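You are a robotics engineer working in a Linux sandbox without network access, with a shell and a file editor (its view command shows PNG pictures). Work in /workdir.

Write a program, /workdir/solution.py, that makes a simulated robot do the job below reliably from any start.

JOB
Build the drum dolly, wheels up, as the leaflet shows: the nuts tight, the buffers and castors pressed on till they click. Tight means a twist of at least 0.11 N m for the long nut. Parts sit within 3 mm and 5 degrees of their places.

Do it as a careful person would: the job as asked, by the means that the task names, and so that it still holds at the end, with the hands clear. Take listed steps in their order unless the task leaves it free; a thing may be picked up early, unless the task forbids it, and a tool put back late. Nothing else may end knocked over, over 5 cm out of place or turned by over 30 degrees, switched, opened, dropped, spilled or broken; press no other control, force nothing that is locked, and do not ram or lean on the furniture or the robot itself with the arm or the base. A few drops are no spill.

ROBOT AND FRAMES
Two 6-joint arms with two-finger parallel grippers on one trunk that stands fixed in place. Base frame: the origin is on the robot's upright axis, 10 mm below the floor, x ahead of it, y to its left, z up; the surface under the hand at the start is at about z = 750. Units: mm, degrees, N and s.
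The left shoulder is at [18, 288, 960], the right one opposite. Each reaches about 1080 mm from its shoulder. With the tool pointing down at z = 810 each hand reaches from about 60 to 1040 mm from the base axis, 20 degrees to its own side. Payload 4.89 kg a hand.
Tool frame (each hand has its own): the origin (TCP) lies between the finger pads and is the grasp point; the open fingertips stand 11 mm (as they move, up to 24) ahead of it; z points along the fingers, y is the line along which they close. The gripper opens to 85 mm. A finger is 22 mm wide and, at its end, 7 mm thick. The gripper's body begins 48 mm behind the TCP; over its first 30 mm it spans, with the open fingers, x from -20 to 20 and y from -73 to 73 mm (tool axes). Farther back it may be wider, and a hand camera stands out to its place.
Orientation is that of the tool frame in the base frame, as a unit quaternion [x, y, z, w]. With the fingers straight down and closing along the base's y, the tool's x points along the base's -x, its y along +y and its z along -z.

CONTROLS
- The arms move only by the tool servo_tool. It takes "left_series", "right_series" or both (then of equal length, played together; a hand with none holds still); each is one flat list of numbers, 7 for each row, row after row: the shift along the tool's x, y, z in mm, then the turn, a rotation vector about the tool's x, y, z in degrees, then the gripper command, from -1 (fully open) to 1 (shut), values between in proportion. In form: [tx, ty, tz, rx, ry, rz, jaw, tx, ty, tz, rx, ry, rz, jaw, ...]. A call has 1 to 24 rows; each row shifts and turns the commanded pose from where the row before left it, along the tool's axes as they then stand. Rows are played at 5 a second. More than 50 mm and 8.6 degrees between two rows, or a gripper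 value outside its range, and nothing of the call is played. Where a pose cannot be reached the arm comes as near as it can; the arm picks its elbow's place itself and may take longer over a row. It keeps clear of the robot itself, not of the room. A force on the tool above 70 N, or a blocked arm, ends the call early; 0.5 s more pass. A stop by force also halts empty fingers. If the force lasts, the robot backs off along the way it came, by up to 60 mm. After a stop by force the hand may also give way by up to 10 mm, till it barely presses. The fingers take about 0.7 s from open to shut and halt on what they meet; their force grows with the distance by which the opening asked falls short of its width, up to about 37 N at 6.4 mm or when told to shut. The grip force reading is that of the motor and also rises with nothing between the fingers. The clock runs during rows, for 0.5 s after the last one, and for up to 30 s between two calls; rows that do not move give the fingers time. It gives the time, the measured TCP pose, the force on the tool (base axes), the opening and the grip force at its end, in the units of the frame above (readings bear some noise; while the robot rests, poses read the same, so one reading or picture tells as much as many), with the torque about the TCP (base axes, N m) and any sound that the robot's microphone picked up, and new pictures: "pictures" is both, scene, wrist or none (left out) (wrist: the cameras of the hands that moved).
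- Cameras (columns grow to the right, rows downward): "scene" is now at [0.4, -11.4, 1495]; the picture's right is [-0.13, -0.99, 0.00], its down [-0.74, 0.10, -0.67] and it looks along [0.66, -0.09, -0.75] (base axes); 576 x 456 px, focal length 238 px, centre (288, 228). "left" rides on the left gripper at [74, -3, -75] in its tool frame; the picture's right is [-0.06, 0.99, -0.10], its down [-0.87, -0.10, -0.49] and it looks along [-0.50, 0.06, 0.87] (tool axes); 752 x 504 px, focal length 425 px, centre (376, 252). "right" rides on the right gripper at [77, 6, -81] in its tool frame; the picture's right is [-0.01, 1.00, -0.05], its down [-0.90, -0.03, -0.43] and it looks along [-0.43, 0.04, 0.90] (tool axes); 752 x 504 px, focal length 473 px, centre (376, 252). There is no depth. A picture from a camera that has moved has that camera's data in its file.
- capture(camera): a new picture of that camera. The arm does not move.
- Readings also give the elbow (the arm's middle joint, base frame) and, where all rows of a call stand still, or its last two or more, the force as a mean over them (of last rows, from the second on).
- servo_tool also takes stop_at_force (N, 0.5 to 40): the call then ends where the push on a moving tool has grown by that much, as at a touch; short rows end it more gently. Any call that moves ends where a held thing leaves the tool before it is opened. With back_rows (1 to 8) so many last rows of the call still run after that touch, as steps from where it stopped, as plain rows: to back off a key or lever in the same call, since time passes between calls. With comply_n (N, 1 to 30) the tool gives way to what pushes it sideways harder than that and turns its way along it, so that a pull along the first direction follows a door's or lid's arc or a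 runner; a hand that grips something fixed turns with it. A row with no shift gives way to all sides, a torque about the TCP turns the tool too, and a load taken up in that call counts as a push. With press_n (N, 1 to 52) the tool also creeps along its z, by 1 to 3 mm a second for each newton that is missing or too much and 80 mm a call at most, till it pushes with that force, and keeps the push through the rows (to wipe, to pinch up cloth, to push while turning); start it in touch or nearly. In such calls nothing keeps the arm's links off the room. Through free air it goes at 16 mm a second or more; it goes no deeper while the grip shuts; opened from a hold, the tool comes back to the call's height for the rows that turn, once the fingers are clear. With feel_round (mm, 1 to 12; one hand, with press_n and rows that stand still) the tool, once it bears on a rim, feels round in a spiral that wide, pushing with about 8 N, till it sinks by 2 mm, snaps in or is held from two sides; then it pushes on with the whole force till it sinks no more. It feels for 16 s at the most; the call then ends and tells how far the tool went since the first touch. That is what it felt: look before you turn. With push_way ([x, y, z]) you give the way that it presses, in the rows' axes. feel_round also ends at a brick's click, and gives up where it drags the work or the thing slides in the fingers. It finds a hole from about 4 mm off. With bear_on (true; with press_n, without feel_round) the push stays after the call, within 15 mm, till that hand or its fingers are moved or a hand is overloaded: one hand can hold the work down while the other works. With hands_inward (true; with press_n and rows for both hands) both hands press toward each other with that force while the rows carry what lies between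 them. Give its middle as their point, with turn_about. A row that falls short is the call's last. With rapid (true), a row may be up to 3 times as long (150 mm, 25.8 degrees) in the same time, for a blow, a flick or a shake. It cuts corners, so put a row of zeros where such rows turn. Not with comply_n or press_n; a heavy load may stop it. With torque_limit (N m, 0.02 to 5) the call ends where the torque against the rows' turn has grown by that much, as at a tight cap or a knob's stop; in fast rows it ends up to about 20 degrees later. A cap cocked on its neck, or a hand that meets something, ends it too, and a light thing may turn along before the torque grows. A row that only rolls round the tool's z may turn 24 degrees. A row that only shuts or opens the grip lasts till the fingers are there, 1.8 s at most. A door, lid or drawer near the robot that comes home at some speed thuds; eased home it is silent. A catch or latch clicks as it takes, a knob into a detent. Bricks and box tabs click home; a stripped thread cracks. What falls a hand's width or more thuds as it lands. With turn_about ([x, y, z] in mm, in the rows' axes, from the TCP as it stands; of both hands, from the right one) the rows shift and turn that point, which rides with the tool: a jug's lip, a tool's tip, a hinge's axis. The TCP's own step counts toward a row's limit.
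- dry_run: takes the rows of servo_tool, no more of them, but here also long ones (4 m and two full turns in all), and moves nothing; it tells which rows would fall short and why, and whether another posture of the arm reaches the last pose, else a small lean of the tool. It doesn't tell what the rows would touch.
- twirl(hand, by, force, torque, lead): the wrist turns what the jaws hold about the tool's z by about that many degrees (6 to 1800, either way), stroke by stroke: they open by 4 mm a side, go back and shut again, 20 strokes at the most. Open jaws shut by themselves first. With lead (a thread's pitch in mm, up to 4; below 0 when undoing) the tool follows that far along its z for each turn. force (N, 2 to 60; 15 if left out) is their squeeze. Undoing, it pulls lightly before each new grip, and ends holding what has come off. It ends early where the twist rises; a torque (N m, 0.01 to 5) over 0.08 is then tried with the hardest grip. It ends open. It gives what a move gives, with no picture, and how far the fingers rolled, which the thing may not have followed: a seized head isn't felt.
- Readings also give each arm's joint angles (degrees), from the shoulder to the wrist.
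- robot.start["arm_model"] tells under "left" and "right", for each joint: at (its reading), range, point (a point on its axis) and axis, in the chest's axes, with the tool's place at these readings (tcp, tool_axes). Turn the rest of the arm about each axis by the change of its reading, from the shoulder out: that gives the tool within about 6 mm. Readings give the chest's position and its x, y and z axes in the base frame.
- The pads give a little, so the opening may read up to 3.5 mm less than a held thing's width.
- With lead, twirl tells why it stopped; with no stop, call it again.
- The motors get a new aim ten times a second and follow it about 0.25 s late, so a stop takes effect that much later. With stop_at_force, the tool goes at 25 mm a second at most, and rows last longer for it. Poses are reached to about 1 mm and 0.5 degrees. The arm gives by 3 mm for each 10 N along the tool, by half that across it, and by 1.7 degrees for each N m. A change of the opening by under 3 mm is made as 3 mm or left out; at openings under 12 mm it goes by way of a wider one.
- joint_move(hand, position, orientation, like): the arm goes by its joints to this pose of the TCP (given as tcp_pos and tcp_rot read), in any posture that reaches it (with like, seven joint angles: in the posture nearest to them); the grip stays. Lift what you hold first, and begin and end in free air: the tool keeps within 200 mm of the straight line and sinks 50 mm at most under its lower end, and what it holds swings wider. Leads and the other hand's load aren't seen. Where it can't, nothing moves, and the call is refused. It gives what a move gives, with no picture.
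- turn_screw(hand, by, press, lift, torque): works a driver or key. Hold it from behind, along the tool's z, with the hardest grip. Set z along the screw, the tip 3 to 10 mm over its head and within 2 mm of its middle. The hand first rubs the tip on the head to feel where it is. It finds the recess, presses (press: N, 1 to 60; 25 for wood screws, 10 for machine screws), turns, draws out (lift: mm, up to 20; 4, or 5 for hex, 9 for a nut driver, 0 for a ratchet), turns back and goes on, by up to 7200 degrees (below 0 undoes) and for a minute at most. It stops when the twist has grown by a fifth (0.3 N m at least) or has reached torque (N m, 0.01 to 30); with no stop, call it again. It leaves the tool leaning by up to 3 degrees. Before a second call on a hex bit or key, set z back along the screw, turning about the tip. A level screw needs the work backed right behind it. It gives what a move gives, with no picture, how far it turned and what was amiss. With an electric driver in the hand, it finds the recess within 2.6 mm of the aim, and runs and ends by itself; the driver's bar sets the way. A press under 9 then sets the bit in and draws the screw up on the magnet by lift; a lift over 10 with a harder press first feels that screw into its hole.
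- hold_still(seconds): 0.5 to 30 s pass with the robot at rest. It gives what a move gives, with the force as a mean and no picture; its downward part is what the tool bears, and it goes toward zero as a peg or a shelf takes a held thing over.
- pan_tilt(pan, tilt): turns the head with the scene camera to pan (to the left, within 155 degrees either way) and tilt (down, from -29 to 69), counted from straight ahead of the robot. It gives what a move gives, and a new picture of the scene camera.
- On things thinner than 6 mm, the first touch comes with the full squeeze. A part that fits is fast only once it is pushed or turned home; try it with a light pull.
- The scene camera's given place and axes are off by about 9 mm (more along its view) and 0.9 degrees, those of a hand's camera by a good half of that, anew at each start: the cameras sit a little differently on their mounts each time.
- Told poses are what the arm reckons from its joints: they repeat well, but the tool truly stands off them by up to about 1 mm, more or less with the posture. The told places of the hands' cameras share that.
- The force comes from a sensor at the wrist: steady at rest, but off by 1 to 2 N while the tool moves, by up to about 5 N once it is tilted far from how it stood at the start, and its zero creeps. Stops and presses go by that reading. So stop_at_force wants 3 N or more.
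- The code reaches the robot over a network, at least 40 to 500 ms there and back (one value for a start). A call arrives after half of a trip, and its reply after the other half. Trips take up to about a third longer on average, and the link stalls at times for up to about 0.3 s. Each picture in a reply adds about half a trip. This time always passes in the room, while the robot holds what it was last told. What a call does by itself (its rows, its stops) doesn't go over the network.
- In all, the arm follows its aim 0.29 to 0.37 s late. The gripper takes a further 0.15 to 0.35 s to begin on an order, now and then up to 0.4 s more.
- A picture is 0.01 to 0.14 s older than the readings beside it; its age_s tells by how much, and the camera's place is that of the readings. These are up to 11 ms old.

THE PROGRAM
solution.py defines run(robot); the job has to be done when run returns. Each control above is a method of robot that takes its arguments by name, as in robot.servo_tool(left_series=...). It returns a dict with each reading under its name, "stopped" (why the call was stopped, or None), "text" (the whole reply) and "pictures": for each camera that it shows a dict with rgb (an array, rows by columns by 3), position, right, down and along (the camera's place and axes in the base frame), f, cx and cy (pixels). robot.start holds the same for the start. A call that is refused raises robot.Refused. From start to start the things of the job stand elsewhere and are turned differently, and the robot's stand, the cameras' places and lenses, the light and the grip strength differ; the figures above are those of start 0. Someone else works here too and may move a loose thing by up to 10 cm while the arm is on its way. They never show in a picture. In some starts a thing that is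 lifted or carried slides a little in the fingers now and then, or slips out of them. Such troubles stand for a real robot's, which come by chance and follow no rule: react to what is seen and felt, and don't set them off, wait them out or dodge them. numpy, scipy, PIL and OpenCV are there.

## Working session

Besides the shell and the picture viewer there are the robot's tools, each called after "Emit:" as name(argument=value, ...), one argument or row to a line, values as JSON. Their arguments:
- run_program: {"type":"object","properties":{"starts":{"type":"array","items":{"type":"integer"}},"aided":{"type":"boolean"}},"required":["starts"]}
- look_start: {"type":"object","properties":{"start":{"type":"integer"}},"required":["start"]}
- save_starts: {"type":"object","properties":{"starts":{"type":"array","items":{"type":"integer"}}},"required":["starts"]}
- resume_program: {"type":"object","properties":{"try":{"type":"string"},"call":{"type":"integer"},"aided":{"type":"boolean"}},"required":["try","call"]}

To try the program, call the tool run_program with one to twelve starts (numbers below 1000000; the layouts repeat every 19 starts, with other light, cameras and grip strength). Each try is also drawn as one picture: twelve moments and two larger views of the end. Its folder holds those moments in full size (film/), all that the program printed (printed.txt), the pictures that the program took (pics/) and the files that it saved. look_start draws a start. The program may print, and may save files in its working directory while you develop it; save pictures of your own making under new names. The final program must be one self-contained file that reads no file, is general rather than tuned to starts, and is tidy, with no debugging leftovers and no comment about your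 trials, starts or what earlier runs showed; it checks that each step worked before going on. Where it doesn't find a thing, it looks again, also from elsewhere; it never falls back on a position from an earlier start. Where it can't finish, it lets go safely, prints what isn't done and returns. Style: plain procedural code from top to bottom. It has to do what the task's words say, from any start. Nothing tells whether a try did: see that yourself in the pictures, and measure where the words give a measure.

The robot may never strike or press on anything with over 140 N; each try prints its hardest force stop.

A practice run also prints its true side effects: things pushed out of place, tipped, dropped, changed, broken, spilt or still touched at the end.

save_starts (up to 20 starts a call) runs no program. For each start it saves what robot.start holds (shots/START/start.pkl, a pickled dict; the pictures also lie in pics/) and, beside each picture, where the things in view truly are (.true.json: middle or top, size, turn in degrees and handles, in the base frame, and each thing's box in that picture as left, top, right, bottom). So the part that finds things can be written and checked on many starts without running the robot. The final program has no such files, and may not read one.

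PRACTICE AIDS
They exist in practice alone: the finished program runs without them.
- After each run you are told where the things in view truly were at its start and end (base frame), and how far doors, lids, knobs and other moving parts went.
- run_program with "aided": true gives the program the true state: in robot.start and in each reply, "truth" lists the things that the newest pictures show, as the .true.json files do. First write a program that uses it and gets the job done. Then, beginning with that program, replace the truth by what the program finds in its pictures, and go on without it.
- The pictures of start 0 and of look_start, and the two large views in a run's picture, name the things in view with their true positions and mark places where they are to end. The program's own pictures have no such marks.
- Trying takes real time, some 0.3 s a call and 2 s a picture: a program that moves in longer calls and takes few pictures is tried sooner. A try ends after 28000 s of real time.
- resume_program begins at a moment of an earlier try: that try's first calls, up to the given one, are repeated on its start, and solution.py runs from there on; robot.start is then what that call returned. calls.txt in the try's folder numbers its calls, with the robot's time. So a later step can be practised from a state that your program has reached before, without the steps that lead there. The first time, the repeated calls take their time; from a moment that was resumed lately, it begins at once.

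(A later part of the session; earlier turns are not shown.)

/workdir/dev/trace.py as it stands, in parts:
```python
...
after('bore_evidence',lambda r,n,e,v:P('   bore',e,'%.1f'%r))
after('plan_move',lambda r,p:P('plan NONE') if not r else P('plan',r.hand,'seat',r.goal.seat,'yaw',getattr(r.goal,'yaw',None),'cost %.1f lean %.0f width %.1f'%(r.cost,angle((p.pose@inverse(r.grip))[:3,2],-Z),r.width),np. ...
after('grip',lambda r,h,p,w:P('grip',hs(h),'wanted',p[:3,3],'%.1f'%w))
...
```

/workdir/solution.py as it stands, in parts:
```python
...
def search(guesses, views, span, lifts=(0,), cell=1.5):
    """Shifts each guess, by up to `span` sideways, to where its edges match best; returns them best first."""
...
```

Emit:
run_program(
  starts=[57,58,62,65],
  aided=true,
)

```text
start 57: the program ran to its end; ended at 1381 s after 544 calls; force stops 0; side effects: none; picture: runs/024_start57/film.png
truly, at the start (base frame, mm): dolly pan middle [683.0, -110.0, 779.0], turned -88.0 degrees; dolly leg middle [599.0, 101.0, 761.0], turned -73.0 degrees; thick washer middle [739.0, 267.0, 768.0], turned -87.0 degrees; dolly leg middle [896.0, 219.0, 761.0], turned -7.0 degrees; thick washer middle [742.0, 206.0, 768.0], turned 97.0 degrees; dolly leg middle [570.0, 302.0, 761.0], turned -10.0 degrees; thick washer middle [743.0, 146.0, 768.0], turned -89.0 degrees; dolly leg middle [588.0, 248.0, 761.0], turned -4.0 degrees; thick washer middle [747.0, 86.0, 768.0], turned 87.0 degrees; long nut middle [701.0, -434.0, 758.0], turned 113.0 degrees; swivel castor middle [699.0, -521.0, 762.0], turned -171.0 degrees; round buffer middle [813.0, 39.0, 760.0], turned -177.0 degrees; long nut middle [669.0, 175.0, 758.0], turned 163.0 degrees; swivel castor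 middle [945.0, -393.0, 762.0], turned 106.0 degrees; round buffer middle [840.0, 157.0, 760.0], turned 30.0 degrees; swivel castor middle [596.0, -348.0, 762.0], turned 147.0 degrees
truly, at the end (base frame, mm): dolly pan middle [683.0, -110.0, 779.0], turned -88.0 degrees; dolly leg middle [629.0, -167.0, 788.0], turned -133.0 degrees; thick washer middle [635.0, -162.0, 794.0], turned -100.0 degrees; dolly leg middle [626.0, -56.0, 788.0], turned 137.0 degrees; thick washer middle [730.0, -59.0, 794.0], turned 83.0 degrees; dolly leg middle [737.0, -53.0, 788.0], turned 47.0 degrees; thick washer middle [633.0, -63.0, 794.0], turned 77.0 degrees; dolly leg middle [741.0, -165.0, 788.0], turned -43.0 degrees; thick washer middle [733.0, -158.0, 794.0], turned 38.0 degrees; long nut middle [701.0, -434.0, 758.0], turned 113.0 degrees; swivel castor middle [699.0, -521.0, 762.0], turned -171.0 degrees; round buffer middle [813.0, 39.0, 760.0], turned -177.0 degrees; long nut middle [669.0, 175.0, 758.0], turned 163.0 degrees; round buffer middle [840.0, 157.0, 760.0], turned 30.0 degrees; swivel castor middle [596.0, -348.0, 762.0], turned 147.0 degrees; round buffer middle [679.0, -357.0, 760.0], turned 36.0 degrees
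                                                                                                                                                                                                                                                                                                                                                                                                                                                                                                                                                                                                                                                                                                                                                                                                                                                                                                                                                                                                                                                                                                                                                                                                                                                                                                                                                                                                                                                                                                                                                                                                                                                                                                                                                                                                                                                                                                                                                                                                                                                                                                                                                                                                                                                                                                                                                                                                                                                                                                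                                                               
#544 t1381 END troubles 4 real 1577

start 58: the program ran to its end; ended at 1309 s after 492 calls; force stops 0; side effects: none; picture: runs/024_start58/film.png
truly, at the start (base frame, mm): dolly pan middle [638.0, -22.0, 769.0], turned -92.0 degrees; dolly leg middle [603.0, 172.0, 751.0], turned 5.0 degrees; thick washer middle [701.0, 361.0, 758.0], turned -87.0 degrees; dolly leg middle [601.0, 333.0, 751.0], turned 66.0 degrees; thick washer middle [705.0, 302.0, 758.0], turned 76.0 degrees; dolly leg middle [888.0, 420.0, 751.0], turned -96.0 degrees; thick washer middle [707.0, 250.0, 758.0], turned -82.0 degrees; dolly leg middle [505.0, 341.0, 751.0], turned -104.0 degrees; thick washer middle [715.0, 194.0, 758.0], turned 89.0 degrees; long nut middle [925.0, 311.0, 747.0], turned -169.0 degrees; swivel castor middle [924.0, -253.0, 752.0], turned -79.0 degrees; round buffer middle [528.0, -253.0, 749.0], turned 174.0 degrees; long nut middle [508.0, 177.0, 747.0], turned 24.0 degrees; swivel castor middle [645.0, -398.0, 752.0], turned -154.0 degrees; round buffer middle [929.0, -423.0, 749.0], turned 159.0 degrees; long nut middle [637.0, 244.0, 747.0], turned 28.0 degrees
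truly, at the end (base frame, mm): dolly pan middle [638.0, -22.0, 769.0], turned -92.0 degrees; dolly leg middle [694.0, -82.0, 779.0], turned -47.0 degrees; thick washer middle [589.0, 31.0, 784.0], turned -78.0 degrees; dolly leg middle [699.0, 33.0, 779.0], turned 42.0 degrees; thick washer middle [585.0, -71.0, 784.0], turned 82.0 degrees; dolly leg middle [584.0, 37.0, 779.0], turned 133.0 degrees; thick washer middle [687.0, -76.0, 784.0], turned -24.0 degrees; dolly leg middle [579.0, -77.0, 779.0], turned -137.0 degrees; thick washer middle [691.0, 27.0, 784.0], turned 66.0 degrees; swivel castor middle [924.0, -253.0, 752.0], turned -79.0 degrees; round buffer middle [528.0, -253.0, 749.0], turned 174.0 degrees; long nut middle [508.0, 177.0, 747.0], turned 24.0 degrees; swivel castor middle [645.0, -398.0, 752.0], turned -154.0 degrees; round buffer middle [929.0, -423.0, 749.0], turned 159.0 degrees; long nut middle [637.0, 244.0, 747.0], turned 28.0 degrees; swivel castor middle [539.0, -420.0, 752.0], turned -86.0 degrees
                                                                                                                                                                                                                                                                                                                                                                                                                                                                                                                                                                                                                                                                                                                                                                                                                                                                                                                                                                                                                                                                                                                                                                                                                                                                                                                                                                                                   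                                                                                                                                                                                                                                                                                                                                                                                                                                                                                                                                                                                                                                                                                                                                                                                                                                                                                                                                                                                                                                                                                                                                                            
#492 t1308 END troubles 3 real 1664

start 62: the program ran to its end; ended at 1377 s after 605 calls; force stops 0; side effects: none; picture: runs/024_start62/film.png
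truly, at the start (base frame, mm): dolly pan middle [646.0, 92.0, 774.0], turned -80.0 degrees; dolly leg middle [639.0, 266.0, 757.0], turned 4.0 degrees; thick washer middle [726.0, 445.0, 763.0], turned 93.0 degrees; dolly leg middle [602.0, 372.0, 757.0], turned 163.0 degrees; thick washer middle [731.0, 390.0, 763.0], turned -84.0 degrees; dolly leg middle [743.0, 517.0, 757.0], turned 176.0 degrees; thick washer middle [736.0, 333.0, 763.0], turned 96.0 degrees; dolly leg middle [620.0, 444.0, 757.0], turned -3.0 degrees; thick washer middle [738.0, 275.0, 763.0], turned 73.0 degrees; long nut middle [800.0, 396.0, 753.0], turned -42.0 degrees; swivel castor middle [699.0, -225.0, 758.0], turned -147.0 degrees; round buffer middle [849.0, -229.0, 755.0], turned 96.0 degrees; long nut middle [834.0, 329.0, 753.0], turned -126.0 degrees; swivel castor middle [682.0, -114.0, 758.0], turned 12.0 degrees; round buffer middle [525.0, -315.0, 755.0], turned -19.0 degrees; long nut middle [863.0, 385.0, 753.0], turned -149.0 degrees
truly, at the end (base frame, mm): dolly pan middle [645.0, 88.0, 774.0], turned -80.0 degrees; dolly leg middle [710.0, 43.0, 784.0], turned -35.0 degrees; thick washer middle [604.0, 31.0, 790.0], turned 87.0 degrees; dolly leg middle [600.0, 24.0, 784.0], turned -125.0 degrees; thick washer middle [685.0, 147.0, 790.0], turned -89.0 degrees; dolly leg middle [580.0, 133.0, 784.0], turned 146.0 degrees; thick washer middle [587.0, 128.0, 790.0], turned 42.0 degrees; dolly leg middle [691.0, 153.0, 784.0], turned 55.0 degrees; thick washer middle [703.0, 48.0, 790.0], turned 33.0 degrees; long nut middle [800.0, 396.0, 753.0], turned -42.0 degrees; swivel castor middle [699.0, -225.0, 758.0], turned -147.0 degrees; round buffer middle [849.0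, -229.0, 755.0], turned 96.0 degrees; long nut middle [834.0, 329.0, 753.0], turned -126.0 degrees; swivel castor middle [682.0, -114.0, 758.0], turned 12.0 degrees; round buffer middle [525.0, -315.0, 755.0], turned -19.0 degrees; long nut middle [863.0, 385.0, 753.0], turned -149.0 degrees
                                                                                                                                                                                                                                                                                                                                                                                                                                                                                                                                                                                                                                                                                                                                                                                                                                                                                                                                                                                                                                                                                                                                                                                                                                                                                                                                                                                                                                                                                                                                                                                                                                                                                                                                                                                                                                                                                                                                                                                                                                                                                                                                                                                          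                                                                                                                                                                                                                                                                                                                                                                     
#605 t1377 END troubles 5 real 1520

start 65: the program ran to its end; ended at 1322 s after 551 calls; force stops 0; side effects: none; picture: runs/024_start65/film.png
truly, at the start (base frame, mm): dolly pan middle [712.0, 12.0, 772.0], turned -89.0 degrees; dolly leg middle [633.0, 186.0, 753.0], turned 13.0 degrees; thick washer middle [827.0, 361.0, 759.0], turned -99.0 degrees; dolly leg middle [675.0, 255.0, 753.0], turned 4.0 degrees; thick washer middle [823.0, 307.0, 759.0], turned 88.0 degrees; dolly leg middle [672.0, 343.0, 753.0], turned 121.0 degrees; thick washer middle [810.0, 251.0, 759.0], turned 85.0 degrees; dolly leg middle [880.0, 455.0, 753.0], turned 150.0 degrees; thick washer middle [800.0, 202.0, 759.0], turned -82.0 degrees; long nut middle [631.0, -398.0, 749.0], turned -88.0 degrees; swivel castor middle [565.0, -394.0, 754.0], turned 128.0 degrees; round buffer middle [1038.0, 285.0, 751.0], turned -77.0 degrees; long nut middle [713.0, 415.0, 749.0], turned -172.0 degrees; swivel castor middle [659.0, -184.0, 754.0], turned -98.0 degrees; round buffer middle [672.0, -302.0, 751.0], turned -16.0 degrees; long nut middle [995.0, 230.0, 749.0], turned 24.0 degrees
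truly, at the end (base frame, mm): dolly pan middle [712.0, 12.0, 772.0], turned -89.0 degrees; dolly leg middle [773.0, -47.0, 782.0], turned -44.0 degrees; thick washer middle [658.0, 65.0, 788.0], turned -86.0 degrees; dolly leg middle [772.0, 72.0, 782.0], turned 46.0 degrees; thick washer middle [660.0, -42.0, 788.0], turned 104.0 degrees; dolly leg middle [653.0, -48.0, 782.0], turned -135.0 degrees; thick washer middle [765.0, -41.0, 788.0], turned 145.0 degrees; dolly leg middle [651.0, 72.0, 782.0], turned 136.0 degrees; thick washer middle [764.0, 66.0, 788.0], turned -81.0 degrees; long nut middle [631.0, -398.0, 749.0], turned -88.0 degrees; swivel castor middle [565.0, -394.0, 754.0], turned 128.0 degrees; swivel castor middle [659.0, -184.0, 754.0], turned -98.0 degrees; round buffer middle [672.0, -302.0, 751.0], turned -16.0 degrees; long nut middle [995.0, 230.0, 749.0], turned 24.0 degrees; swivel castor middle [714.0, -400.0, 754.0], turned -16.0 degrees; long nut middle [576.0, -248.0, 749.0], turned -171.0 degrees
                                                                                                                                                                                                                                                                                                                                                                                                                                                                                                                                                                                                                                                                                                                                                                                                                                                                                                                                                                                                                                                                                                                                                                                                                                                                                                                                                                                                    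                                                                                                                                                                                                                                                                                                                                                                                                                                                                                                                                                                                                                                                                                                                                                                                                                                                                                                                                                                                                                                                                                                                                                           
#551 t1321 END troubles 4 real 1543
```

```bash
cd /workdir && for s in 57 58 62 65; do echo == $s; grep -h "TROUBLE\|END\|NUDGE\|NONE\|DROP\|plan \|=== DONE\| grip " runs/024_start$s/printed.txt | cut -c1-135 | awk '/DROP/{f=1} f' | sed 's/ point in tool//; s/wanted.*\] / /'; done
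```

```text
== 57
#155 t381 DROP leg [660.5  95.5 796. ] r 207 h 46
#157 t385 !!! TROUBLE rehearsed drop last fit 0.74 ['mount_one', 'mount_one', 'advance', 'thread_on', 'travel', 'go']
#239 t665 plan left seat 0 yaw 0 cost 5.8 lean 1 width 25.2 [39.2 39.2] [ 0.  0. 18.]
#245 t682 grip [642.6  88.9 791.5] F[-0.2  0.6  0.1] w25.3  25.2
#259 t712 === DONE leg 0 real 865
#263 t719 plan left seat 2 yaw 0 cost 3.3 lean 0 width 25.2 [39.2 39.2] [-0.  0. 18.]
#269 t734 grip [681.5  97.8 776. ] F[-0.3  0.  -0.3] w25.3  25.2
#283 t769 === DONE leg 2 real 926
#288 t782 plan left seat 1 yaw 0 cost 4.3 lean 0 width 25.2 [39.2 39.2] [-0. -0. 18.]
#294 t796 grip [898.8 218.4 776.5] F[-1.   0.1  0.7] w25.3  25.2
#309 t832 === DONE leg 1 real 1000
#313 t839 plan left seat 3 yaw 30 cost 2.0 lean 0 width 25.2 [39.2 39.2] [ 0.   0.  19.5]
#319 t857 grip [748.1  86.3 787.6] F[-0.2  0.1 -0.3] w25.3  25.2
#321 t862 DROP washer [740.6 -46.  837.1] r 86 h 87
#323 t866 !!! TROUBLE rehearsed drop last fit 0.81 ['mount_one', 'mount_one', 'advance', 'thread_on', 'travel', 'go']
#387 t1012 plan left seat 3 yaw 0 cost 20.6 lean 0 width 25.2 [39.2 39.2] [ 0.   0.  23.4]
#393 t1045 grip [741.3 -45.5 816.4] F[-0.9  0.6  2.6] w25.3  25.2
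#405 t1074 === DONE washer 3 real 1254
#410 t1086 plan left seat 0 yaw -60 cost 1.6 lean 0 width 25.2 [39.2 39.2] [ 0.   0.  19.5]
#416 t1099 grip [744.  146.2 787.4] F[-0.6  0.3  0.2] w25.3  25.2
#418 t1104 DROP washer [735.2  15.2 828.2] r 137 h 78
#420 t1108 !!! TROUBLE rehearsed drop last fit 0.78 ['mount_one', 'mount_one', 'advance', 'thread_on', 'travel', 'go']
#482 t1236 plan left seat 0 yaw -60 cost 1.3 lean 0 width 25.2 [39.2 39.2] [ 0.   0.  19.5]
#488 t1249 grip [742.4 205.2 787.4] F[ 0.1  0.7 -0.1] w24.9  25.2
#499 t1273 === DONE washer 0 real 1456
#503 t1280 plan left seat 2 yaw 120 cost 1.2 lean 0 width 25.2 [39.2 39.2] [ 0.   0.  19.5]
#509 t1293 grip [739.4 266.3 787.2] F[-0.3  0.4  0.1] w25.3  25.2
#522 t1325 === DONE washer 2 real 1518
#526 t1335 plan right seat 1 yaw -60 cost 12.9 lean 0 width 25.2 [39.2 39.2] [-4.   0.  23.4]
#533 t1356 grip [752.3  38.1 773.3] F[1.1 0.  2.1] w25.3  25.2
#544 t1381 === DONE washer 1 real 1577
#544 t1381 END troubles 4 real 1577
== 58
#145 t368 DROP leg [755.7 268.9 785.2] r 313 h 46
#147 t372 !!! TROUBLE rehearsed drop last fit 0.86 ['mount_one', 'mount_one', 'advance', 'thread_on', 'travel', 'go']
#221 t589 plan left seat 1 yaw 0 cost 9.9 lean 0 width 25.9 [34.9 39.9] [ 0.   0.  21.2]
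#227 t609 grip [754.7 278.5 768.1] F[-0.1 -0.7  1.4] w26.0  25.9
#242 t644 === DONE leg 1 real 828
#246 t651 plan left seat 3 yaw 60 cost 1.9 lean 0 width 25.9 [39.9 39.9] [ 0.   0.  19.5]
#252 t666 grip [714.9 195.  778. ] F[-0.1 -0.3  1. ] w26.0  25.9
#254 t671 DROP washer [698.4  40.1 824.1] r 87 h 85
#256 t675 !!! TROUBLE rehearsed drop last fit 0.74 ['mount_one', 'mount_one', 'advance', 'thread_on', 'travel', 'go']
#326 t863 plan right seat 0 yaw 0 cost 19.9 lean 0 width 25.9 [39.9 39.9] [-4.   0.  23.4]
#332 t894 grip [686.4  63.6 790.9] F[ 1.3 -0.2  2.5] w23.9  25.9
#343 t916 === DONE washer 0 real 1168
#348 t928 plan left seat 3 yaw 60 cost 1.1 lean 0 width 25.9 [39.9 39.9] [ 0.   0.  19.5]
#354 t941 grip [707.5 250.7 778.4] F[ 0.1 -0.7  1.8] w25.6  25.9
#356 t946 DROP washer [694.4  58.8 824.5] r 99 h 85
#358 t950 !!! TROUBLE rehearsed drop last fit 0.77 ['mount_one', 'mount_one', 'advance', 'thread_on', 'travel', 'go']
#428 t1141 plan right seat 3 yaw 90 cost 21.4 lean 0 width 25.9 [39.9 39.9] [-4.   0.  23.4]
#434 t1171 grip [690.1  65.6 790.9] F[ 0.2 -1.1  4.2] w23.9  25.9
#446 t1196 === DONE washer 3 real 1516
#451 t1207 plan left seat 2 yaw 150 cost 7.7 lean 0 width 25.9 [39.9 39.9] [ 0.   0.  19.5]
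#457 t1234 grip [704.9 301.9 776.8] F[-0.1 -0.4  1.9] w24.3  25.9
#468 t1258 === DONE washer 2 real 1591
#472 t1266 plan left seat 1 yaw -120 cost 1.5 lean 0 width 25.9 [39.9 39.9] [ 0.   0.  19.5]
#478 t1279 grip [700.5 361.1 777.5] F[-0.1 -0.8  1.3] w26.0  25.9
#492 t1308 === DONE washer 1 real 1664
#492 t1308 END troubles 3 real 1664
== 62
#131 t287 DROP leg [642.4 232.3 807.2] r 140 h 62
#133 t290 !!! TROUBLE rehearsed drop last fit 0.84 ['mount_one', 'mount_one', 'advance', 'thread_on', 'travel', 'go']
#197 t429 plan right seat None yaw None cost 54.2 lean 61 width 25.4 [34.4 34.4] [-8.   0.  21.2]
#205 t466 grip [582.8 251.2 771.8] F[-3.5  2.4  3.7] w26.7  25.4
#206 t468 !!! TROUBLE a leg did not come up with the jaws last fit 0.72 ['mount_one', 'mount_one', 'advance', 'pick']
#270 t613 plan left seat 1 yaw 0 cost 25.0 lean 0 width 25.4 [30.4 39.4] [-8.  0. 18.]
#276 t642 grip [590.6 247.4 770.8] F[-1.4 -0.4  2.4] w25.7  25.4
#290 t669 === DONE leg 1 real 737
#294 t675 plan left seat 3 yaw 30 cost 7.9 lean 0 width 25.4 [39.4 39.4] [-4.   0.  19.5]
#300 t703 grip [734.3 275.7 782.2] F[-0.4  0.1  0.2] w23.8  25.4
#302 t708 DROP washer [708.5  84.8 830.6] r 63 h 85
#304 t712 !!! TROUBLE rehearsed drop last fit 0.81 ['mount_one', 'mount_one', 'advance', 'thread_on', 'travel', 'go']
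#369 t855 plan left seat 3 yaw 0 cost 19.5 lean 0 width 25.4 [39.4 39.4] [ 0.   0.  23.4]
#375 t887 grip [707.4  84.5 796.4] F[-0.3 -0.2  1.9] w23.8  25.4
#386 t907 === DONE washer 3 real 1003
#390 t914 plan left seat 0 yaw -60 cost 4.3 lean 0 width 25.4 [39.4 39.4] [-4.   0.  19.5]
#396 t933 grip [732.7 333.6 782. ] F[-0.2 -0.2  0.6] w25.1  25.4
#398 t937 DROP washer [718.9 264.9 815.2] r 191 h 70
#400 t940 !!! TROUBLE rehearsed drop last fit 0.83 ['mount_one', 'mount_one', 'advance', 'thread_on', 'travel', 'go']
#463 t1074 plan left seat 0 yaw -60 cost 3.0 lean 0 width 25.4 [39.4 39.4] [ 0.   0.  19.5]
#469 t1088 grip [731.8 389.6 782.4] F[-0.8 -0.1  0.6] w25.1  25.4
#480 t1109 === DONE washer 0 real 1219
#484 t1116 plan left seat 2 yaw 120 cost 3.2 lean 0 width 25.4 [39.4 39.4] [ 0.   0.  19.5]
#490 t1132 grip [726.7 445.3 782.8] F[-0.4 -0.5  0.5] w25.1  25.4
#502 t1156 === DONE washer 2 real 1283
#506 t1163 plan left seat 1 yaw -180 cost 14.8 lean 0 width 25.4 [39.4 39.4] [-8.   0.  21.2]
#512 t1177 grip [707.2 255.  769.3] F[-0.6 -0.3  0.6] w25.1  25.4
#515 t1184 !!! TROUBLE a washer no longer lies in the jaws as it was taken last fit 0.22 ['mount_one', 'mount_one', 'advance', 'thread_
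#587 t1341 plan left seat 1 yaw -60 cost 12.8 lean 10 width 25.4 [39.4 39.4] [-8.  -0.  21.2]
#593 t1354 grip [706.  257.1 772.7] F[-0.3 -0.3  0.7] w25.1  25.4
#605 t1377 === DONE washer 1 real 1520
#605 t1377 END troubles 5 real 1520
== 65
#139 t310 DROP leg [731.6 153.9 800.7] r 143 h 60
#141 t313 !!! TROUBLE rehearsed drop last fit 0.80 ['mount_one', 'mount_one', 'advance', 'thread_on', 'travel', 'go']
#213 t508 !!! TROUBLE a leg is no longer where it was last fit 0.32 ['mount_one', 'mount_one', 'advance', 'inspect']
#277 t654 plan left seat None yaw None cost 23.2 lean 30 width 16.7 [30.7 30.7] [ 4. -0. 17.]
#283 t675 grip [706.8 222.  770.8] F[0.1 1.8 1.1] w16.8  16.7
#293 t695 plan left seat 1 yaw 0 cost 18.7 lean 30 width 27.1 [41.1 41.1] [-4.  0. 18.]
#299 t709 grip [673.5 259.1 797.5] F[0.9 1.7 1.7] w27.3  27.1
#314 t747 === DONE leg 1 real 892
#318 t754 plan left seat 3 yaw 60 cost 9.1 lean 0 width 27.1 [41.1 41.1] [ 4.   0.  19.5]
#325 t789 grip [804.4 201.4 779. ] F[-0.5  0.3  3.2] w25.2  27.1
#327 t794 DROP washer [773.2  15.1 826. ] r 62 h 85
#329 t798 !!! TROUBLE rehearsed drop last fit 0.77 ['mount_one', 'mount_one', 'advance', 'thread_on', 'travel', 'go']
#393 t943 plan right seat 0 yaw -60 cost 20.6 lean 0 width 27.1 [36.1 41.1] [ 4.   0.  23.4]
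#399 t975 grip [778.1  16.1 794. ] F[0.6 0.3 2.3] w25.2  27.1
#410 t994 === DONE washer 0 real 1177
#415 t1007 plan left seat 3 yaw 60 cost 1.3 lean 0 width 27.1 [41.1 41.1] [ 0.   0.  19.5]
#421 t1019 grip [811.7 251.9 778.8] F[-0.5  0.5  0.6] w26.2  27.1
#423 t1024 DROP washer [777.8  32.1 825.5] r 69 h 85
#425 t1028 !!! TROUBLE rehearsed drop last fit 0.76 ['mount_one', 'mount_one', 'advance', 'thread_on', 'travel', 'go']
#490 t1177 plan left seat 3 yaw 90 cost 19.0 lean 0 width 27.1 [41.1 41.1] [ 0.   0.  23.4]
#497 t1208 grip [778.5  31.7 793.5] F[-1.1  0.1  2.8] w26.9  27.1
#509 t1231 === DONE washer 3 real 1430
#513 t1238 plan left seat 2 yaw 150 cost 1.2 lean 0 width 27.1 [41.1 41.1] [ 0.   0.  19.5]
#519 t1251 grip [823.3 307.2 779.1] F[-0.9  0.4  0.6] w26.2  27.1
#530 t1274 === DONE washer 2 real 1483
#534 t1283 plan left seat 1 yaw -120 cost 2.9 lean 0 width 27.1 [41.1 41.1] [ 0.   0.  19.5]
#540 t1298 grip [828.1 361.4 779. ] F[-0.2  0.4  1. ] w26.9  27.1
#551 t1321 === DONE washer 1 real 1543
#551 t1321 END troubles 4 real 1543
```

```bash
cd /workdir && cat src/d_vision.py src/g_survey.py src/i_bench.py
```

```text
# ---------------------------------------------------------------- seeing

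def edge_tensor(rgb):
    """Per pixel, the products of the colour gradients (xx, xy, yy), in units of the picture's grain."""
    image = cv2.GaussianBlur(np.sqrt(rgb.astype(np.float32) + 8), (0, 0), 0.8)
    gx, gy = cv2.Scharr(image, cv2.CV_32F, 1, 0) / 32, cv2.Scharr(image, cv2.CV_32F, 0, 1) / 32
    total = np.ones((1, 3), np.float32)
    tensor = cv2.merge([cv2.transform(a * b, total) for a, b in ((gx, gx), (gx, gy), (gy, gy))])
    grain = np.sqrt(np.median(tensor[::4, ::4, 0] + tensor[::4, ::4, 2]))
    return tensor / np.float32(0.04 + 1.5 * grain) ** 2


def project(view, points):
    local = (points - view.pose[:3, 3]) @ view.pose[:3, :3]
    depth = np.maximum(local[..., 2], 1)
    return local[..., :2] / depth[..., None] * view.f + view.centre, depth


def in_picture(view, pixels, margin=3):
    height, width = view.rgb.shape[:2]
    return np.all((pixels > margin) & (pixels < [width - 1 - margin, height - 1 - margin]), axis=-1)


def sample(image, pixels):
    pixels = pixels.astype(np.float32)
    return cv2.remap(image, pixels[..., 0], pixels[..., 1], cv2.INTER_LINEAR)


def hidden(points, eye, things):
    """Which points the things hide from the eye."""
    result = np.zeros(len(points), bool)

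    def passing(starts, end, body):
        rays = end - starts
        t = np.clip(np.sum((body.middle - starts) * rays, 1) / np.sum(rays * rays, 1), 0, 1)
        return np.sum((starts + t[:, None] * rays - body.middle) ** 2, 1) < body.radius ** 2

    for thing in things:
        starts, end = to_shape(thing, points), to_shape(thing, eye)
        if not passing(starts, end, thing.shape).any():
            continue
        for body in thing.shape.solids:
            near = np.flatnonzero(passing(starts, end, body) & ~result)
            if len(near):
                height = starts[near] @ body.planes[:, :3].T + body.planes[:, 3] + 0.3
                rate = (end - starts[near]) @ body.planes[:, :3].T + 1e-9
                t = -height / rate
                result[near] = np.where(rate < 0, t, 0).max(1) < np.where(rate > 0, t, 1).min(1)
    return result


def facing_edges(shape, eye):
    """The rows of the edge table that lie on an outline or are creases turned to the eye."""
    edges = shape.edges
    sight = eye - edges[:, :3]
    first, second = np.sum(sight * edges[:, 6:9], 1) > 0, np.sum(sight * edges[:, 9:12], 1) > 0
    return edges[(first != second) | (first & (edges[:, 12] > 0))]


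def visible_edges(thing, view, others=()):
    """Points, directions and lengths of the pieces of edge that the view should show."""
    eye = view.pose[:3, 3]
    edges = facing_edges(thing.shape, to_shape(thing, eye))
    points = from_shape(thing, edges[:, :3])
    keep = in_picture(view, project(view, points)[0])
    keep[keep] = ~hidden(points[keep], eye, [thing, *view.screens, *others])
    return points[keep], edges[keep, 3:6] @ thing.pose[:3, :3].T, edges[keep, 13]


def edge_normals(view, points, directions):
    """Pixels of the points, the picture's unit normals to the edges, and how little each is foreshortened."""
    pixels, depth = project(view, points)
    along = project(view, points + directions)[0] - pixels
    return pixels, unit(along[:, ::-1] * [-1, 1]), np.minimum(np.linalg.norm(along, axis=1) * depth / view.f, 1)


def edge_strength(tensor, nx, ny):
    """Gradient across an edge with that normal, less the gradient along it."""
    across = tensor[..., 0] * (nx * nx) + tensor[..., 1] * (2 * nx * ny) + tensor[..., 2] * (ny * ny)
    along = tensor[..., 0] + tensor[..., 2] - across
    across, along = np.maximum(across, 1e-6), np.maximum(along, 0)
    return np.sqrt(across), (across / (across + along)) ** 4


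def match_edges(view, pixels, normals, spread):
    """For each model edge: the offset in pixels to the picture's edge near it, and how sure that is (0 to 1)."""
    reach = int(np.ceil(2.5 * spread)) + 1
    steps = np.arange(-reach, reach + 1)
    tensor = sample(view.tensor, pixels[:, None] + steps[:, None] * normals[:, None])
    strength, parallel = edge_strength(tensor, normals[:, :1], normals[:, 1:])
    before, here, after = strength[:, :-2], strength[:, 1:-1], strength[:, 2:]
    peak = (here > before) & (here >= after)
    offsets = steps[1:-1] + np.where(peak, (after - before) / np.maximum(2 * (2 * here - before - after), 1e-6), 0)
    weights = peak * parallel[:, 1:-1] * here ** 2 / (here ** 2 + 1) * np.exp(-0.5 * (offsets / spread) ** 2)
    pull = weights ** 2 * np.sqrt(here)
    return np.sum(pull * offsets, 1) / (pull.sum(1) + 1e-9), weights.max(1)


def fit(thing, views, shift, tilt, start=2.0, others=(), axes=np.eye(3), stretch=0):
    """Moves the thing till its edges lie on those in the views, and returns how well they do (0 to 1).

    shift, tilt: how far it may be off along and about each of `axes` (0 holds it fast).
    start: how far from the model's edges, in mm, the search begins.
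    """
    freedom = np.r_[np.broadcast_to(shift, 3), np.radians(np.broadcast_to(tilt, 3)), stretch]
    gone = np.zeros(7)
    for reach in np.geomspace(start, 0.3, 4 + int(2 * start)):
        pivot, rows, offsets, weights = middle(thing), [], [], []
        for view in views:
            points, directions, lengths = visible_edges(thing, view, others)
            if len(points) < 4:
                continue
            pixels, normals, facing = edge_normals(view, points, directions)
            depth = project(view, points)[1]
            offset, sure = match_edges(view, pixels, normals, max(0.9, reach * view.f / np.median(depth)))
            slant = -np.sum(normals * (pixels - view.centre), 1) / view.f
            push = np.c_[normals, slant] @ view.pose[:3, :3].T * (view.f / depth)[:, None]
            arm = points - pivot
            rows.append(np.c_[push @ axes, np.cross(arm, push) @ axes, np.sum(push * arm, 1)] * freedom)
            offsets.append(offset)
            weights.append(sure * lengths * facing)
        if not rows:
            return 0.0
        rows, offsets, weights = np.vstack(rows), np.concatenate(offsets), np.concatenate(weights) / 4
        step = np.linalg.solve((rows.T * weights) @ rows + np.eye(7), rows.T @ (weights * offsets) - gone)
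        gone += step
        step = step * freedom
        rotation = turn(axes @ step[3:6], np.degrees(1))
        thing.pose = frame(pivot + axes @ step[:3] + rotation @ (thing.pose[:3, 3] - pivot),
                           rotation @ thing.pose[:3, :3])
        thing.scale *= 1 + step[6]
    return agreement(thing, views, others)


def agreement(thing, views, others=()):
    """The share of the thing's edges that the views show where they should be."""
    found, total = 0.0, 1e-6
    for view in views:
        points, directions, lengths = visible_edges(thing, view, others)
        if len(points) >= 4:
            pixels, normals, facing = edge_normals(view, points, directions)
            spread = max(1.0, 0.5 * view.f / np.median(project(view, points)[1]))
            found += np.sum(match_edges(view, pixels, normals, spread)[1] * lengths * facing)
            total += np.sum(lengths * facing)
    return found / total


# ---------------------------------------------------------------- pictures and the cameras' mounts

# Tool poses of the left hand (x, y, z, yaw, pitch, roll) from which it sees its half of the bench,
# all well above it. The right hand mirrors them.
SURVEY = [(600, 170, 1080, 0, -25, 0), (600, 400, 1070, 20, -15, 10), (690, 420, 1060, 10, 12, 0),
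          (700, 200, 1070, -15, 10, -10), (680, 260, 1040, -70, -10, 0), (680, 330, 1000, 70, -20, 0),
          (560, 320, 950, 0, 0, -20), (560, 170, 950, -60, 10, 0), (570, 300, 950, 0, -25, 0)]


def make_view(hand, picture):
    axes = Rotation.from_matrix(np.array([picture["right"], picture["down"], picture["along"]]).T).as_matrix()
    told, rgb = frame(picture["position"], axes), np.asarray(picture["rgb"], np.uint8)
    width = opening(hand)
    fingers = [Record(shape=FINGER, scale=1.0, pose=tool(hand) @ frame(axes=turn(Z, half_turn))
                      @ frame((0, width / 2, fingertip(width)))) for half_turn in (0, 180)]
    return Record(hand=hand, rgb=rgb, tensor=edge_tensor(rgb), told=told, pose=told @ world.mounts[hand],
                  f=picture["f"], centre=np.array([picture["cx"], picture["cy"]]) - 0.5, screens=fingers)


def snap(hand):
    return make_view(hand, call("capture", camera=hand)["pictures"][hand])


def survey_pose(hand, x, y, z, yaw, pitch, roll):
    return frame((x, SIDE[hand] * y, z), pointing(SIDE[hand] * yaw, pitch, SIDE[hand] * roll))


def survey_views(afresh):
    """Pictures from all stations; with `afresh`, from somewhat beside them."""
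    views = []
    for station in SURVEY:
        station = station + afresh * world.dice.uniform([-20, 0, 0, -6, -4, -4], [20, 30, 20, 6, 4, 4])
        goals = {hand: survey_pose(hand, *station) for hand in HANDS}
        count = max(len(line(tool(hand), goal)) for hand, goal in goals.items())
        if play({hand: line(tool(hand), goal, count=count) + [goal] * 3 for hand, goal in goals.items()})["stopped"]:
            raise Trouble("a hand was stopped while looking round")
        views += [snap(hand) for hand in HANDS]
    return views


def feature_pairs(views):
    """Rows of (view, other view, ray in the one, ray in the other) for spots that two views show."""
    sift, spots, rows = cv2.SIFT_create(2500, contrastThreshold=0.008, enable_precise_upscale=True), [], []
    for view in views:
        keys, descriptors = sift.detectAndCompute(cv2.cvtColor(view.rgb, cv2.COLOR_RGB2GRAY), None)
        small = np.array([key.size < 12 for key in keys])
        spots.append(((np.array([key.pt for key in keys])[small] - view.centre) / view.f, descriptors[small]))
    for i, j in product(range(len(views)), repeat=2):
        if i < j and length(views[i].told[:3, 3] - views[j].told[:3, 3]) > 20:
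            rows += [[i, j, *spots[i][0][best.queryIdx], 1, *spots[j][0][best.trainIdx], 1]
                     for best, second in cv2.BFMatcher().knnMatch(spots[i][1], spots[j][1], k=2)
                     if best.distance < 0.8 * second.distance]
    return np.array(rows)


def calibrate(hand, views):
    """Finds how the camera truly sits on the hand: rays to the same spot must meet. Returns the spots."""
    pairs = feature_pairs(views)

    def meet(offset):
        poses = np.array([view.told for view in views]) @ frame(offset[:3], turn(offset[3:], 1))
        first, second = poses[pairs[:, 0].astype(int)], poses[pairs[:, 1].astype(int)]
        a = np.einsum("nij,nj->ni", first[:, :3, :3], pairs[:, 2:5])
        b = np.einsum("nij,nj->ni", second[:, :3, :3], pairs[:, 5:8])
        base, normal = second[:, :3, 3] - first[:, :3, 3], np.cross(a, b)
        depths = np.array([np.sum(np.cross(base, ray) * normal, 1) for ray in (b, a)]) / np.sum(normal ** 2, 1)
        miss = np.sum(base * unit(normal), 1) / np.hypot(*depths) * views[0].f
        return miss, depths.min(0), first[:, :3, 3] + a * depths[0][:, None]

    offset = np.zeros(6)
    miss, depth, spots = meet(offset)
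    pairs = pairs[(abs(miss) < 15) & (depth > 100) & (abs(spots[:, 2] - 875) < 175)]
    for noise in (3, 1, 0.4):
        offset = least_squares(lambda x: meet(x)[0], offset, loss="cauchy", f_scale=noise).x
    world.mounts[hand] = frame(offset[:3], turn(offset[3:], 1))
    for view in views:
        view.pose = view.told @ world.mounts[hand]
    miss, _, spots = meet(offset)
    return spots[abs(miss) < 0.7]


def look(target, distance=180, side=Z, unlike=(), hands=None):
    """A picture of the target from as near that side as a hand can get, and from elsewhere than earlier views."""
    used = [view.pose[:3, 3] - target for view in unlike]
    blinds = [thing for thing in obstacles() if gap_to(target, [thing]) > 6]
    options = []
    for rank, hand in enumerate(hands or by_nearness(target)):
        camera, now = world.cameras[hand], tool(hand)
        for yaw, pitch, roll in product(range(-150, 151, 30), (-35, -20, 0, 15, 35), (-25, 0, 25)):
            axes = pointing(yaw, pitch, roll)
            sight = -axes @ camera[:3, :3] @ unit(np.array([0, -0.08, 1]))
            cost = (angle(sight, side) + 0.25 * length(turn_between(now, axes)) + 40 * rank
                    + 2 * sum(max(0, 35 - angle(sight, other)) for other in used))
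            options += [(cost + extra / 4, hand, frame(target + sight * (distance + extra) - axes @ camera[:3, 3], axes))
                        for extra in (0, 50, 110)]
    for _, hand, pose in sorted(options, key=lambda option: option[0]):
        if (hand_height(pose, 85) > 55 and hand_gap(pose, 85, obstacles()) > 20
                and not hidden(target[None], (pose @ world.cameras[hand])[:3, 3], blinds)[0] and reaches(hand, pose)):
            if not world.loads[hand]:
                world.jaws[hand] = 85
            if find_route(hand, pose):
                travel(hand, pose)
                return snap(hand)
    raise Trouble("a spot cannot be seen from anywhere")


# ---------------------------------------------------------------- the bench and what is on it

MAP = np.dstack(np.mgrid[360:1200:2.0, -700:700:2.0])


def silhouettes(view, things):
    mask = np.zeros(view.rgb.shape[:2], np.uint8)
    for thing in things:
        for body in thing.shape.solids:
            pixels, depth = project(view, from_shape(thing, np.vstack([body.corners, body.edges[:, :3]])))
            if np.sum(depth > 10) > 2:
                cv2.fillConvexPoly(mask, cv2.convexHull(pixels[depth > 10].round().astype(np.int32)), 1)
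    return cv2.dilate(mask, np.ones((7, 7)))


def tops():
    """The things on which a loose part may lie; the legs count among them once all are on."""
    legs = [part for part in world.parts if part.kind == "leg" and part.done]
    return [world.pan, *world.woodwork] + legs * (len(legs) == 4)


def explain(view):
    """Blanks out the known parts, and the edges of the things on which others may lie."""
    mask = silhouettes(view, view.screens + obstacles(world.wall, *tops()))
    for thing in [world.bench, *tops()]:
        points, directions, lengths = visible_edges(thing, view)
        ends = [project(view, points + side * directions * lengths[:, None])[0] for side in (-0.5, 0.5)]
        cv2.polylines(mask, np.stack(ends, 1).round().astype(np.int32), False, 1, 7)
    view.unexplained = 1 - mask


def bench_tint(view):
    """The picture's colour cast, taken from the grey bench round the pan."""
    pixels = project(view, world.pan.pose[:3, 3] + np.mgrid[-140:141:10, -380:381:10, :1].reshape(3, -1).T)[0]
    columns, rows = pixels[in_picture(view, pixels)].astype(int).T
    colours = np.vstack([view.rgb[rows, columns] + 10.0, np.ones((20, 3))])
    return np.float32(np.median(colours / colours.mean(1, keepdims=True), 0))


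def cue(view, kind):
    """Per pixel, 0 to 1: how much it looks like the kind. Steel shows as a huddle of edges that run all ways."""
    if kind in ("leg", "buffer", "wood"):
        red, green, blue = cv2.split(cv2.blur(view.rgb / bench_tint(view), (3, 3)))
        total = red + green + blue + 30
        colours = {"leg": blue - red > 0.18 * total, "buffer": red - green > 0.24 * total,
                   "wood": (red - blue > 0.07 * total) & (green - blue > 0.3 * (red - green))}
        return np.float32(colours[kind] * view.unexplained)
    energy = view.tensor[..., 0] + view.tensor[..., 2]
    if kind == "edge":
        return energy ** 2 / (energy ** 2 + 25)
    edges = view.tensor * (view.unexplained * energy / (energy ** 2 + 16))[..., None]
    xx, xy, yy = cv2.split(cv2.blur(cv2.blur(edges, (25, 25)), (9, 9)))
    return 3 * (xx + yy - np.hypot(xx - yy, 2 * xy))


def from_above(views, images, height, screens):
    """The mean of the images as a map of the plane at that height over the bench."""
    total, cell_to_base = 0, np.array([[0, 2, MAP[0, 0, 0]], [2, 0, MAP[0, 0, 1]], [0, 0, world.table + height], [0, 0, 1]])
    for view, image in zip(views, images):
        lens = np.array([[view.f, 0, view.centre[0]], [0, view.f, view.centre[1]], [0, 0, 1]])
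        seen = np.float32(1 - silhouettes(view, view.screens + screens))
        total = total + cv2.warpPerspective(cv2.merge([cv2.blur(image, (3, 3)) * seen, seen]),
                                            lens @ inverse(view.pose)[:3] @ cell_to_base, MAP.shape[1::-1],
                                            flags=cv2.INTER_LINEAR | cv2.WARP_INVERSE_MAP)
    return total[..., 0] / np.maximum(total[..., 1], 1.5)


def peak(chart):
    return MAP[np.unravel_index(chart.argmax(), chart.shape)]


def find_bench_height(spots):
    """The lowest height at which many spots lie."""
    heights = np.sort(spots[:, 2])
    crowd = np.searchsorted(heights, heights + 1.5) - np.searchsorted(heights, heights - 1.5)
    level = heights[np.argmax(crowd > 0.35 * crowd.max())]
    for _ in range(5):
        level = np.median(heights[abs(heights - level) < 3])
    return level


def find_leaflet(views, spots):
    """The leaflet is the sloping plane on which most of the higher spots lie."""
    spots = spots[spots[:, 2] > world.table + 45] - world.table * Z
    feet = spots[:, :2] - np.outer(spots[:, 2], [0.485, 0])
    on_it = max((abs(ahead - at) < 3 for ahead in (feet @ turn(Z, yaw)[:2, 0] for yaw in np.arange(-12, 12, 0.5))
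                 for at in ahead[::3]), key=np.sum)
    slant, ahead = np.polyfit(feet[on_it, 1], feet[on_it, 0], 1)
    guesses = [new_part("leaflet", frame([ahead + slant * y, y, world.table], turn(Z, heading([1, -slant]))), scale)
               for y in np.mean(np.percentile(feet[on_it, 1], [3, 97])) + np.arange(-150, 150, 3)
               for scale in np.arange(0.92, 1.2, 0.02)]
    rules = SHAPES["leaflet"].edges
    rules = rules[(abs(rules[:, 0] - 0.485 * rules[:, 2]) < 1) & (rules[:, 2] < 140)]
    points, scores = np.array([from_shape(guess, rules[:, :3]) for guess in guesses]), 0
    for view in views:
        nx, ny = edge_normals(view, points[len(points) // 2], rules[:, 3:6] @ guesses[0].pose[:3, :3].T)[1].T
        strength, parallel = edge_strength(sample(cv2.GaussianBlur(view.tensor, (0, 0), 1.5), project(view, points)[0]), nx, ny)
        scores = scores + np.sum(parallel ** 3 * strength ** 2 / (strength ** 2 + 1), 1)
    return best_fit([guesses[k] for k in np.argsort(-scores)[:3]], views, (5, 5, 0), (0, 0, 2), start=3, stretch=0.02)


def find_pan(views, scales):
    """The pan's rim is a ring of edges; its pins then tell how it is turned."""
    edges = from_above(views, [cue(view, "edge") for view in views], PAN_TOP, [world.leaflet])
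    radii = np.hypot(*np.mgrid[-180:181:2.0, -180:181:2.0])
    rings = {scale: (radii - 139 * scale) / 2.5 for scale in scales}
    rings = {scale: cv2.filter2D(edges, -1, np.exp(-off ** 2 / 2) - np.exp(-off ** 2 / 18) / 3)
             for scale, off in rings.items()}
    scale = max(rings, key=lambda scale: rings[scale].max())
    spot = np.r_[peak(rings[scale]), world.table]
    pan = new_part("pan", frame(spot), scale)
    views = sorted(views, key=lambda view: -len(visible_edges(pan, view)[0]))[:10]
    stretch = 0.02 * (len(scales) > 1)
    fit(pan, views, (5, 5, 0), 0, start=3, stretch=stretch)
    pan = max((new_part("pan", pan.pose @ frame(axes=turn(Z, yaw)), pan.scale) for yaw in np.arange(-45, 45, 1.0)),
              key=lambda guess: agreement(guess, views))
    pan.score = fit(pan, views, (5, 5, 0), (0, 0, 3), stretch=stretch)
    if pan.score < 0.4 * FOUND["pan"]:
        raise Trouble("the pan was not found")
    return pan


def find_bench(views):
    """The bench's top and the wall behind it, from the straight edges round the pan."""
    edges = from_above(views, [cue(view, "edge") for view in views], 0, [world.leaflet, world.pan]).ravel()
    places = MAP.reshape(-1, 2) - world.pan.pose[:2, 3]

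    def edge(direction, nearest, farthest, beside):
        ahead, aside = (places @ turn(Z, direction)[:2, :2]).T
        inside = (ahead > nearest) & (ahead < farthest) & (aside > beside[0]) & (aside < beside[1])
        rows = ((ahead[inside] - nearest) / 2).astype(int)
        profile = np.bincount(rows, np.sqrt(edges[inside] + 0.01)) / np.maximum(np.bincount(rows), 1)
        profile = np.convolve(profile, [-1, -1, 0, 0, 1, 2, 1, 0, 0, -1, -1], "valid")
        return profile.max(), nearest + 2 * profile.argmax() + 11

    yaw = max(np.arange(-12, 12, 0.25), key=lambda yaw: edge(yaw, 250, 500, (-600, 600)))
    back, front = edge(yaw, 250, 500, (-600, 600))[1], edge(yaw + 180, 130, 280, (-400, 400))[1]
    left, right = edge(yaw + 90, 340, 600, (-back, front))[1], edge(yaw - 90, 340, 600, (-front, back))[1]
    pose = frame(world.pan.pose[:3, 3], turn(Z, yaw))
    return [Record(kind=kind, pose=pose, scale=1.0, shape=union([body]))
            for kind, body in (("bench", box((-front, back), (-right, left), (-1, 0))),
                               ("wall", box((back, back + 300), (-900, 900), (0, 900))))]


def inside_bench(places):
    """How far the places (x, y) are from the bench's nearest edge; negative outside it."""
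    local = (places - world.bench.pose[:2, 3]) @ world.bench.pose[:2, :2]
    corners = world.bench.shape.corners[:, :2]
    return np.minimum(local - corners.min(0), corners.max(0) - local).min(-1)


def find_woodwork(views):
    """The ribbed strip for the washers and the drilled block for the castors."""
    wood = from_above(views, [cue(view, "wood") for view in views], 14, [world.leaflet])
    wood = cv2.morphologyEx(np.uint8((wood > 0.5) & (inside_bench(MAP) > 12)), cv2.MORPH_CLOSE, np.ones((7, 7)))
    count, labels = cv2.connectedComponents(wood)
    found = []
    for places in (MAP[labels == label] for label in range(1, count)):
        if len(places) > 600:
            spot, yaw = np.r_[places.mean(0), world.table], heading(np.linalg.eigh(np.cov(places.T))[1][:, 1])
            near = best_views(views, spot, 6)
            guesses = [search([resting(kind, turn(Z, yaw + off) @ turn(X, roll), spot, scale)
                               for off in (-3, -1.5, 0, 1.5, 3) for scale in np.arange(0.9, 1.16, 0.025)],
                              near, 24, cell=2)[0] for kind, roll in (("strip", 0), ("block", 0), ("block", 90))]
            found.append(best_fit(guesses, near, (5, 5, 0), (0, 0, 3), start=3, stretch=0.02))
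    return sorted(found, key=lambda thing: -thing.score)[:2]
```

```bash
cd /workdir && cat src/*.py > solution.py && python -m pyflakes solution.py; python - <<'EOF'
import ast,re
s=open('/workdir/solution.py').read(); t=ast.parse(s)
names=[n.name for n in t.body if isinstance(n,(ast.FunctionDef,ast.ClassDef))]
for n in t.body:
    if isinstance(n,ast.Assign):
        for g in n.targets:
            names+= [x.id for x in ast.walk(g) if isinstance(x,ast.Name)]
print('unused',[n for n in names if len(re.findall(r'\b'+n+r'\b',s))<2])
print('long',[(i+1,len(l)) for i,l in enumerate(s.splitlines()) if len(l)>120])
print([l for l in s.splitlines() if re.search(r'open\(|truth|pickle|start \d|trial|debug',l)])
print(len(s.splitlines()))
EOF
```

```text
unused []
long [(134, 124), (583, 121), (648, 128), (778, 121), (943, 124), (982, 128), (1230, 123), (1233, 121), (1276, 129), (1382, 123), (1465, 126), (1479, 126), (1514, 121), (1739, 126), (1819, 123)]
[]
1920
python3.13: No module named pyflakes
```

```bash
cd /workdir && grep -nE '^.{121,}$' src/*.py
```

```text
src/b_shapes.py:49:FINGER = union([solid(np.array([(x, y, z) for x in (-12, 12) for y, z in ((-1, 1), (8, 1), (14, -8), (15, -38), (-1, -38))],
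src/f_plan.py:95:    return [corners[0], *crossing(hand, corners[0][:3, 3], corners[1][:3, 3], final, 44, drawn_in / 3), corners[1], goal]
src/f_plan.py:160:    for snug, (height, drawn_in) in product((False, True), ((120, 0), (170, 0), (120, 60), (170, 120), (230, 200), (320, 300))):
src/g_survey.py:94:            options += [(cost + extra / 4, hand, frame(target + sight * (distance + extra) - axes @ camera[:3, 3], axes))
src/i_bench.py:58:    total, cell_to_base = 0, np.array([[0, 2, MAP[0, 0, 0]], [2, 0, MAP[0, 0, 1]], [0, 0, world.table + height], [0, 0, 1]])
src/i_bench.py:97:        strength, parallel = edge_strength(sample(cv2.GaussianBlur(view.tensor, (0, 0), 1.5), project(view, points)[0]), nx, ny)
src/j_parts.py:177:    probes = from_shape(world.bench, list(product(np.linspace(low[0], high[0], 5), np.linspace(low[1], high[1], 8), [15])))
src/j_parts.py:180:        seen = [[view for view in best_views(views, probe, 3, [world.leaflet]) if length(view.pose[:3, 3] - probe) < 430]
src/j_parts.py:223:    guesses = [new_part(kind, place @ frame(axes=turn(Z, yaw))) for yaw in range(0, {"castor": 360, "nut": 60}.get(kind, 1), 15)]
src/k_grasp.py:70:                ideas += [Record(point=np.array(point), axes=axes * [flip, flip, 1], width=width * part.scale, depth=depth,
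src/k_grasp.py:153:    chart = np.minimum(room, 35) - 0.25 * np.maximum(stretch - 770, 0) - 0.02 * np.linalg.norm(MAP - middle(part)[:2], axis=2)
src/k_grasp.py:167:    for (order, spot), (rank, (roll, pitch, _)) in product(enumerate(free_spots(part, hands)), enumerate(RESTING[part.kind])):
src/k_grasp.py:202:            options += [(8 * world.dice.random() - min(gaps[-1], 25) + abs(yaw) / 45 + abs(pitch) / 10 + 25 * abs(aside),
src/l_handle.py:210:        poses = [frame(centre, turn(Z, by)) @ frame(-centre) @ pose for by in np.linspace(0, swing, 2 + int(abs(swing) / 10))]
src/m_run.py:16:    return min(parts, key=lambda part: (part.seat is None, part.failures, length(middle(part)[:2]) - 30 * middle(part)[2]))
```

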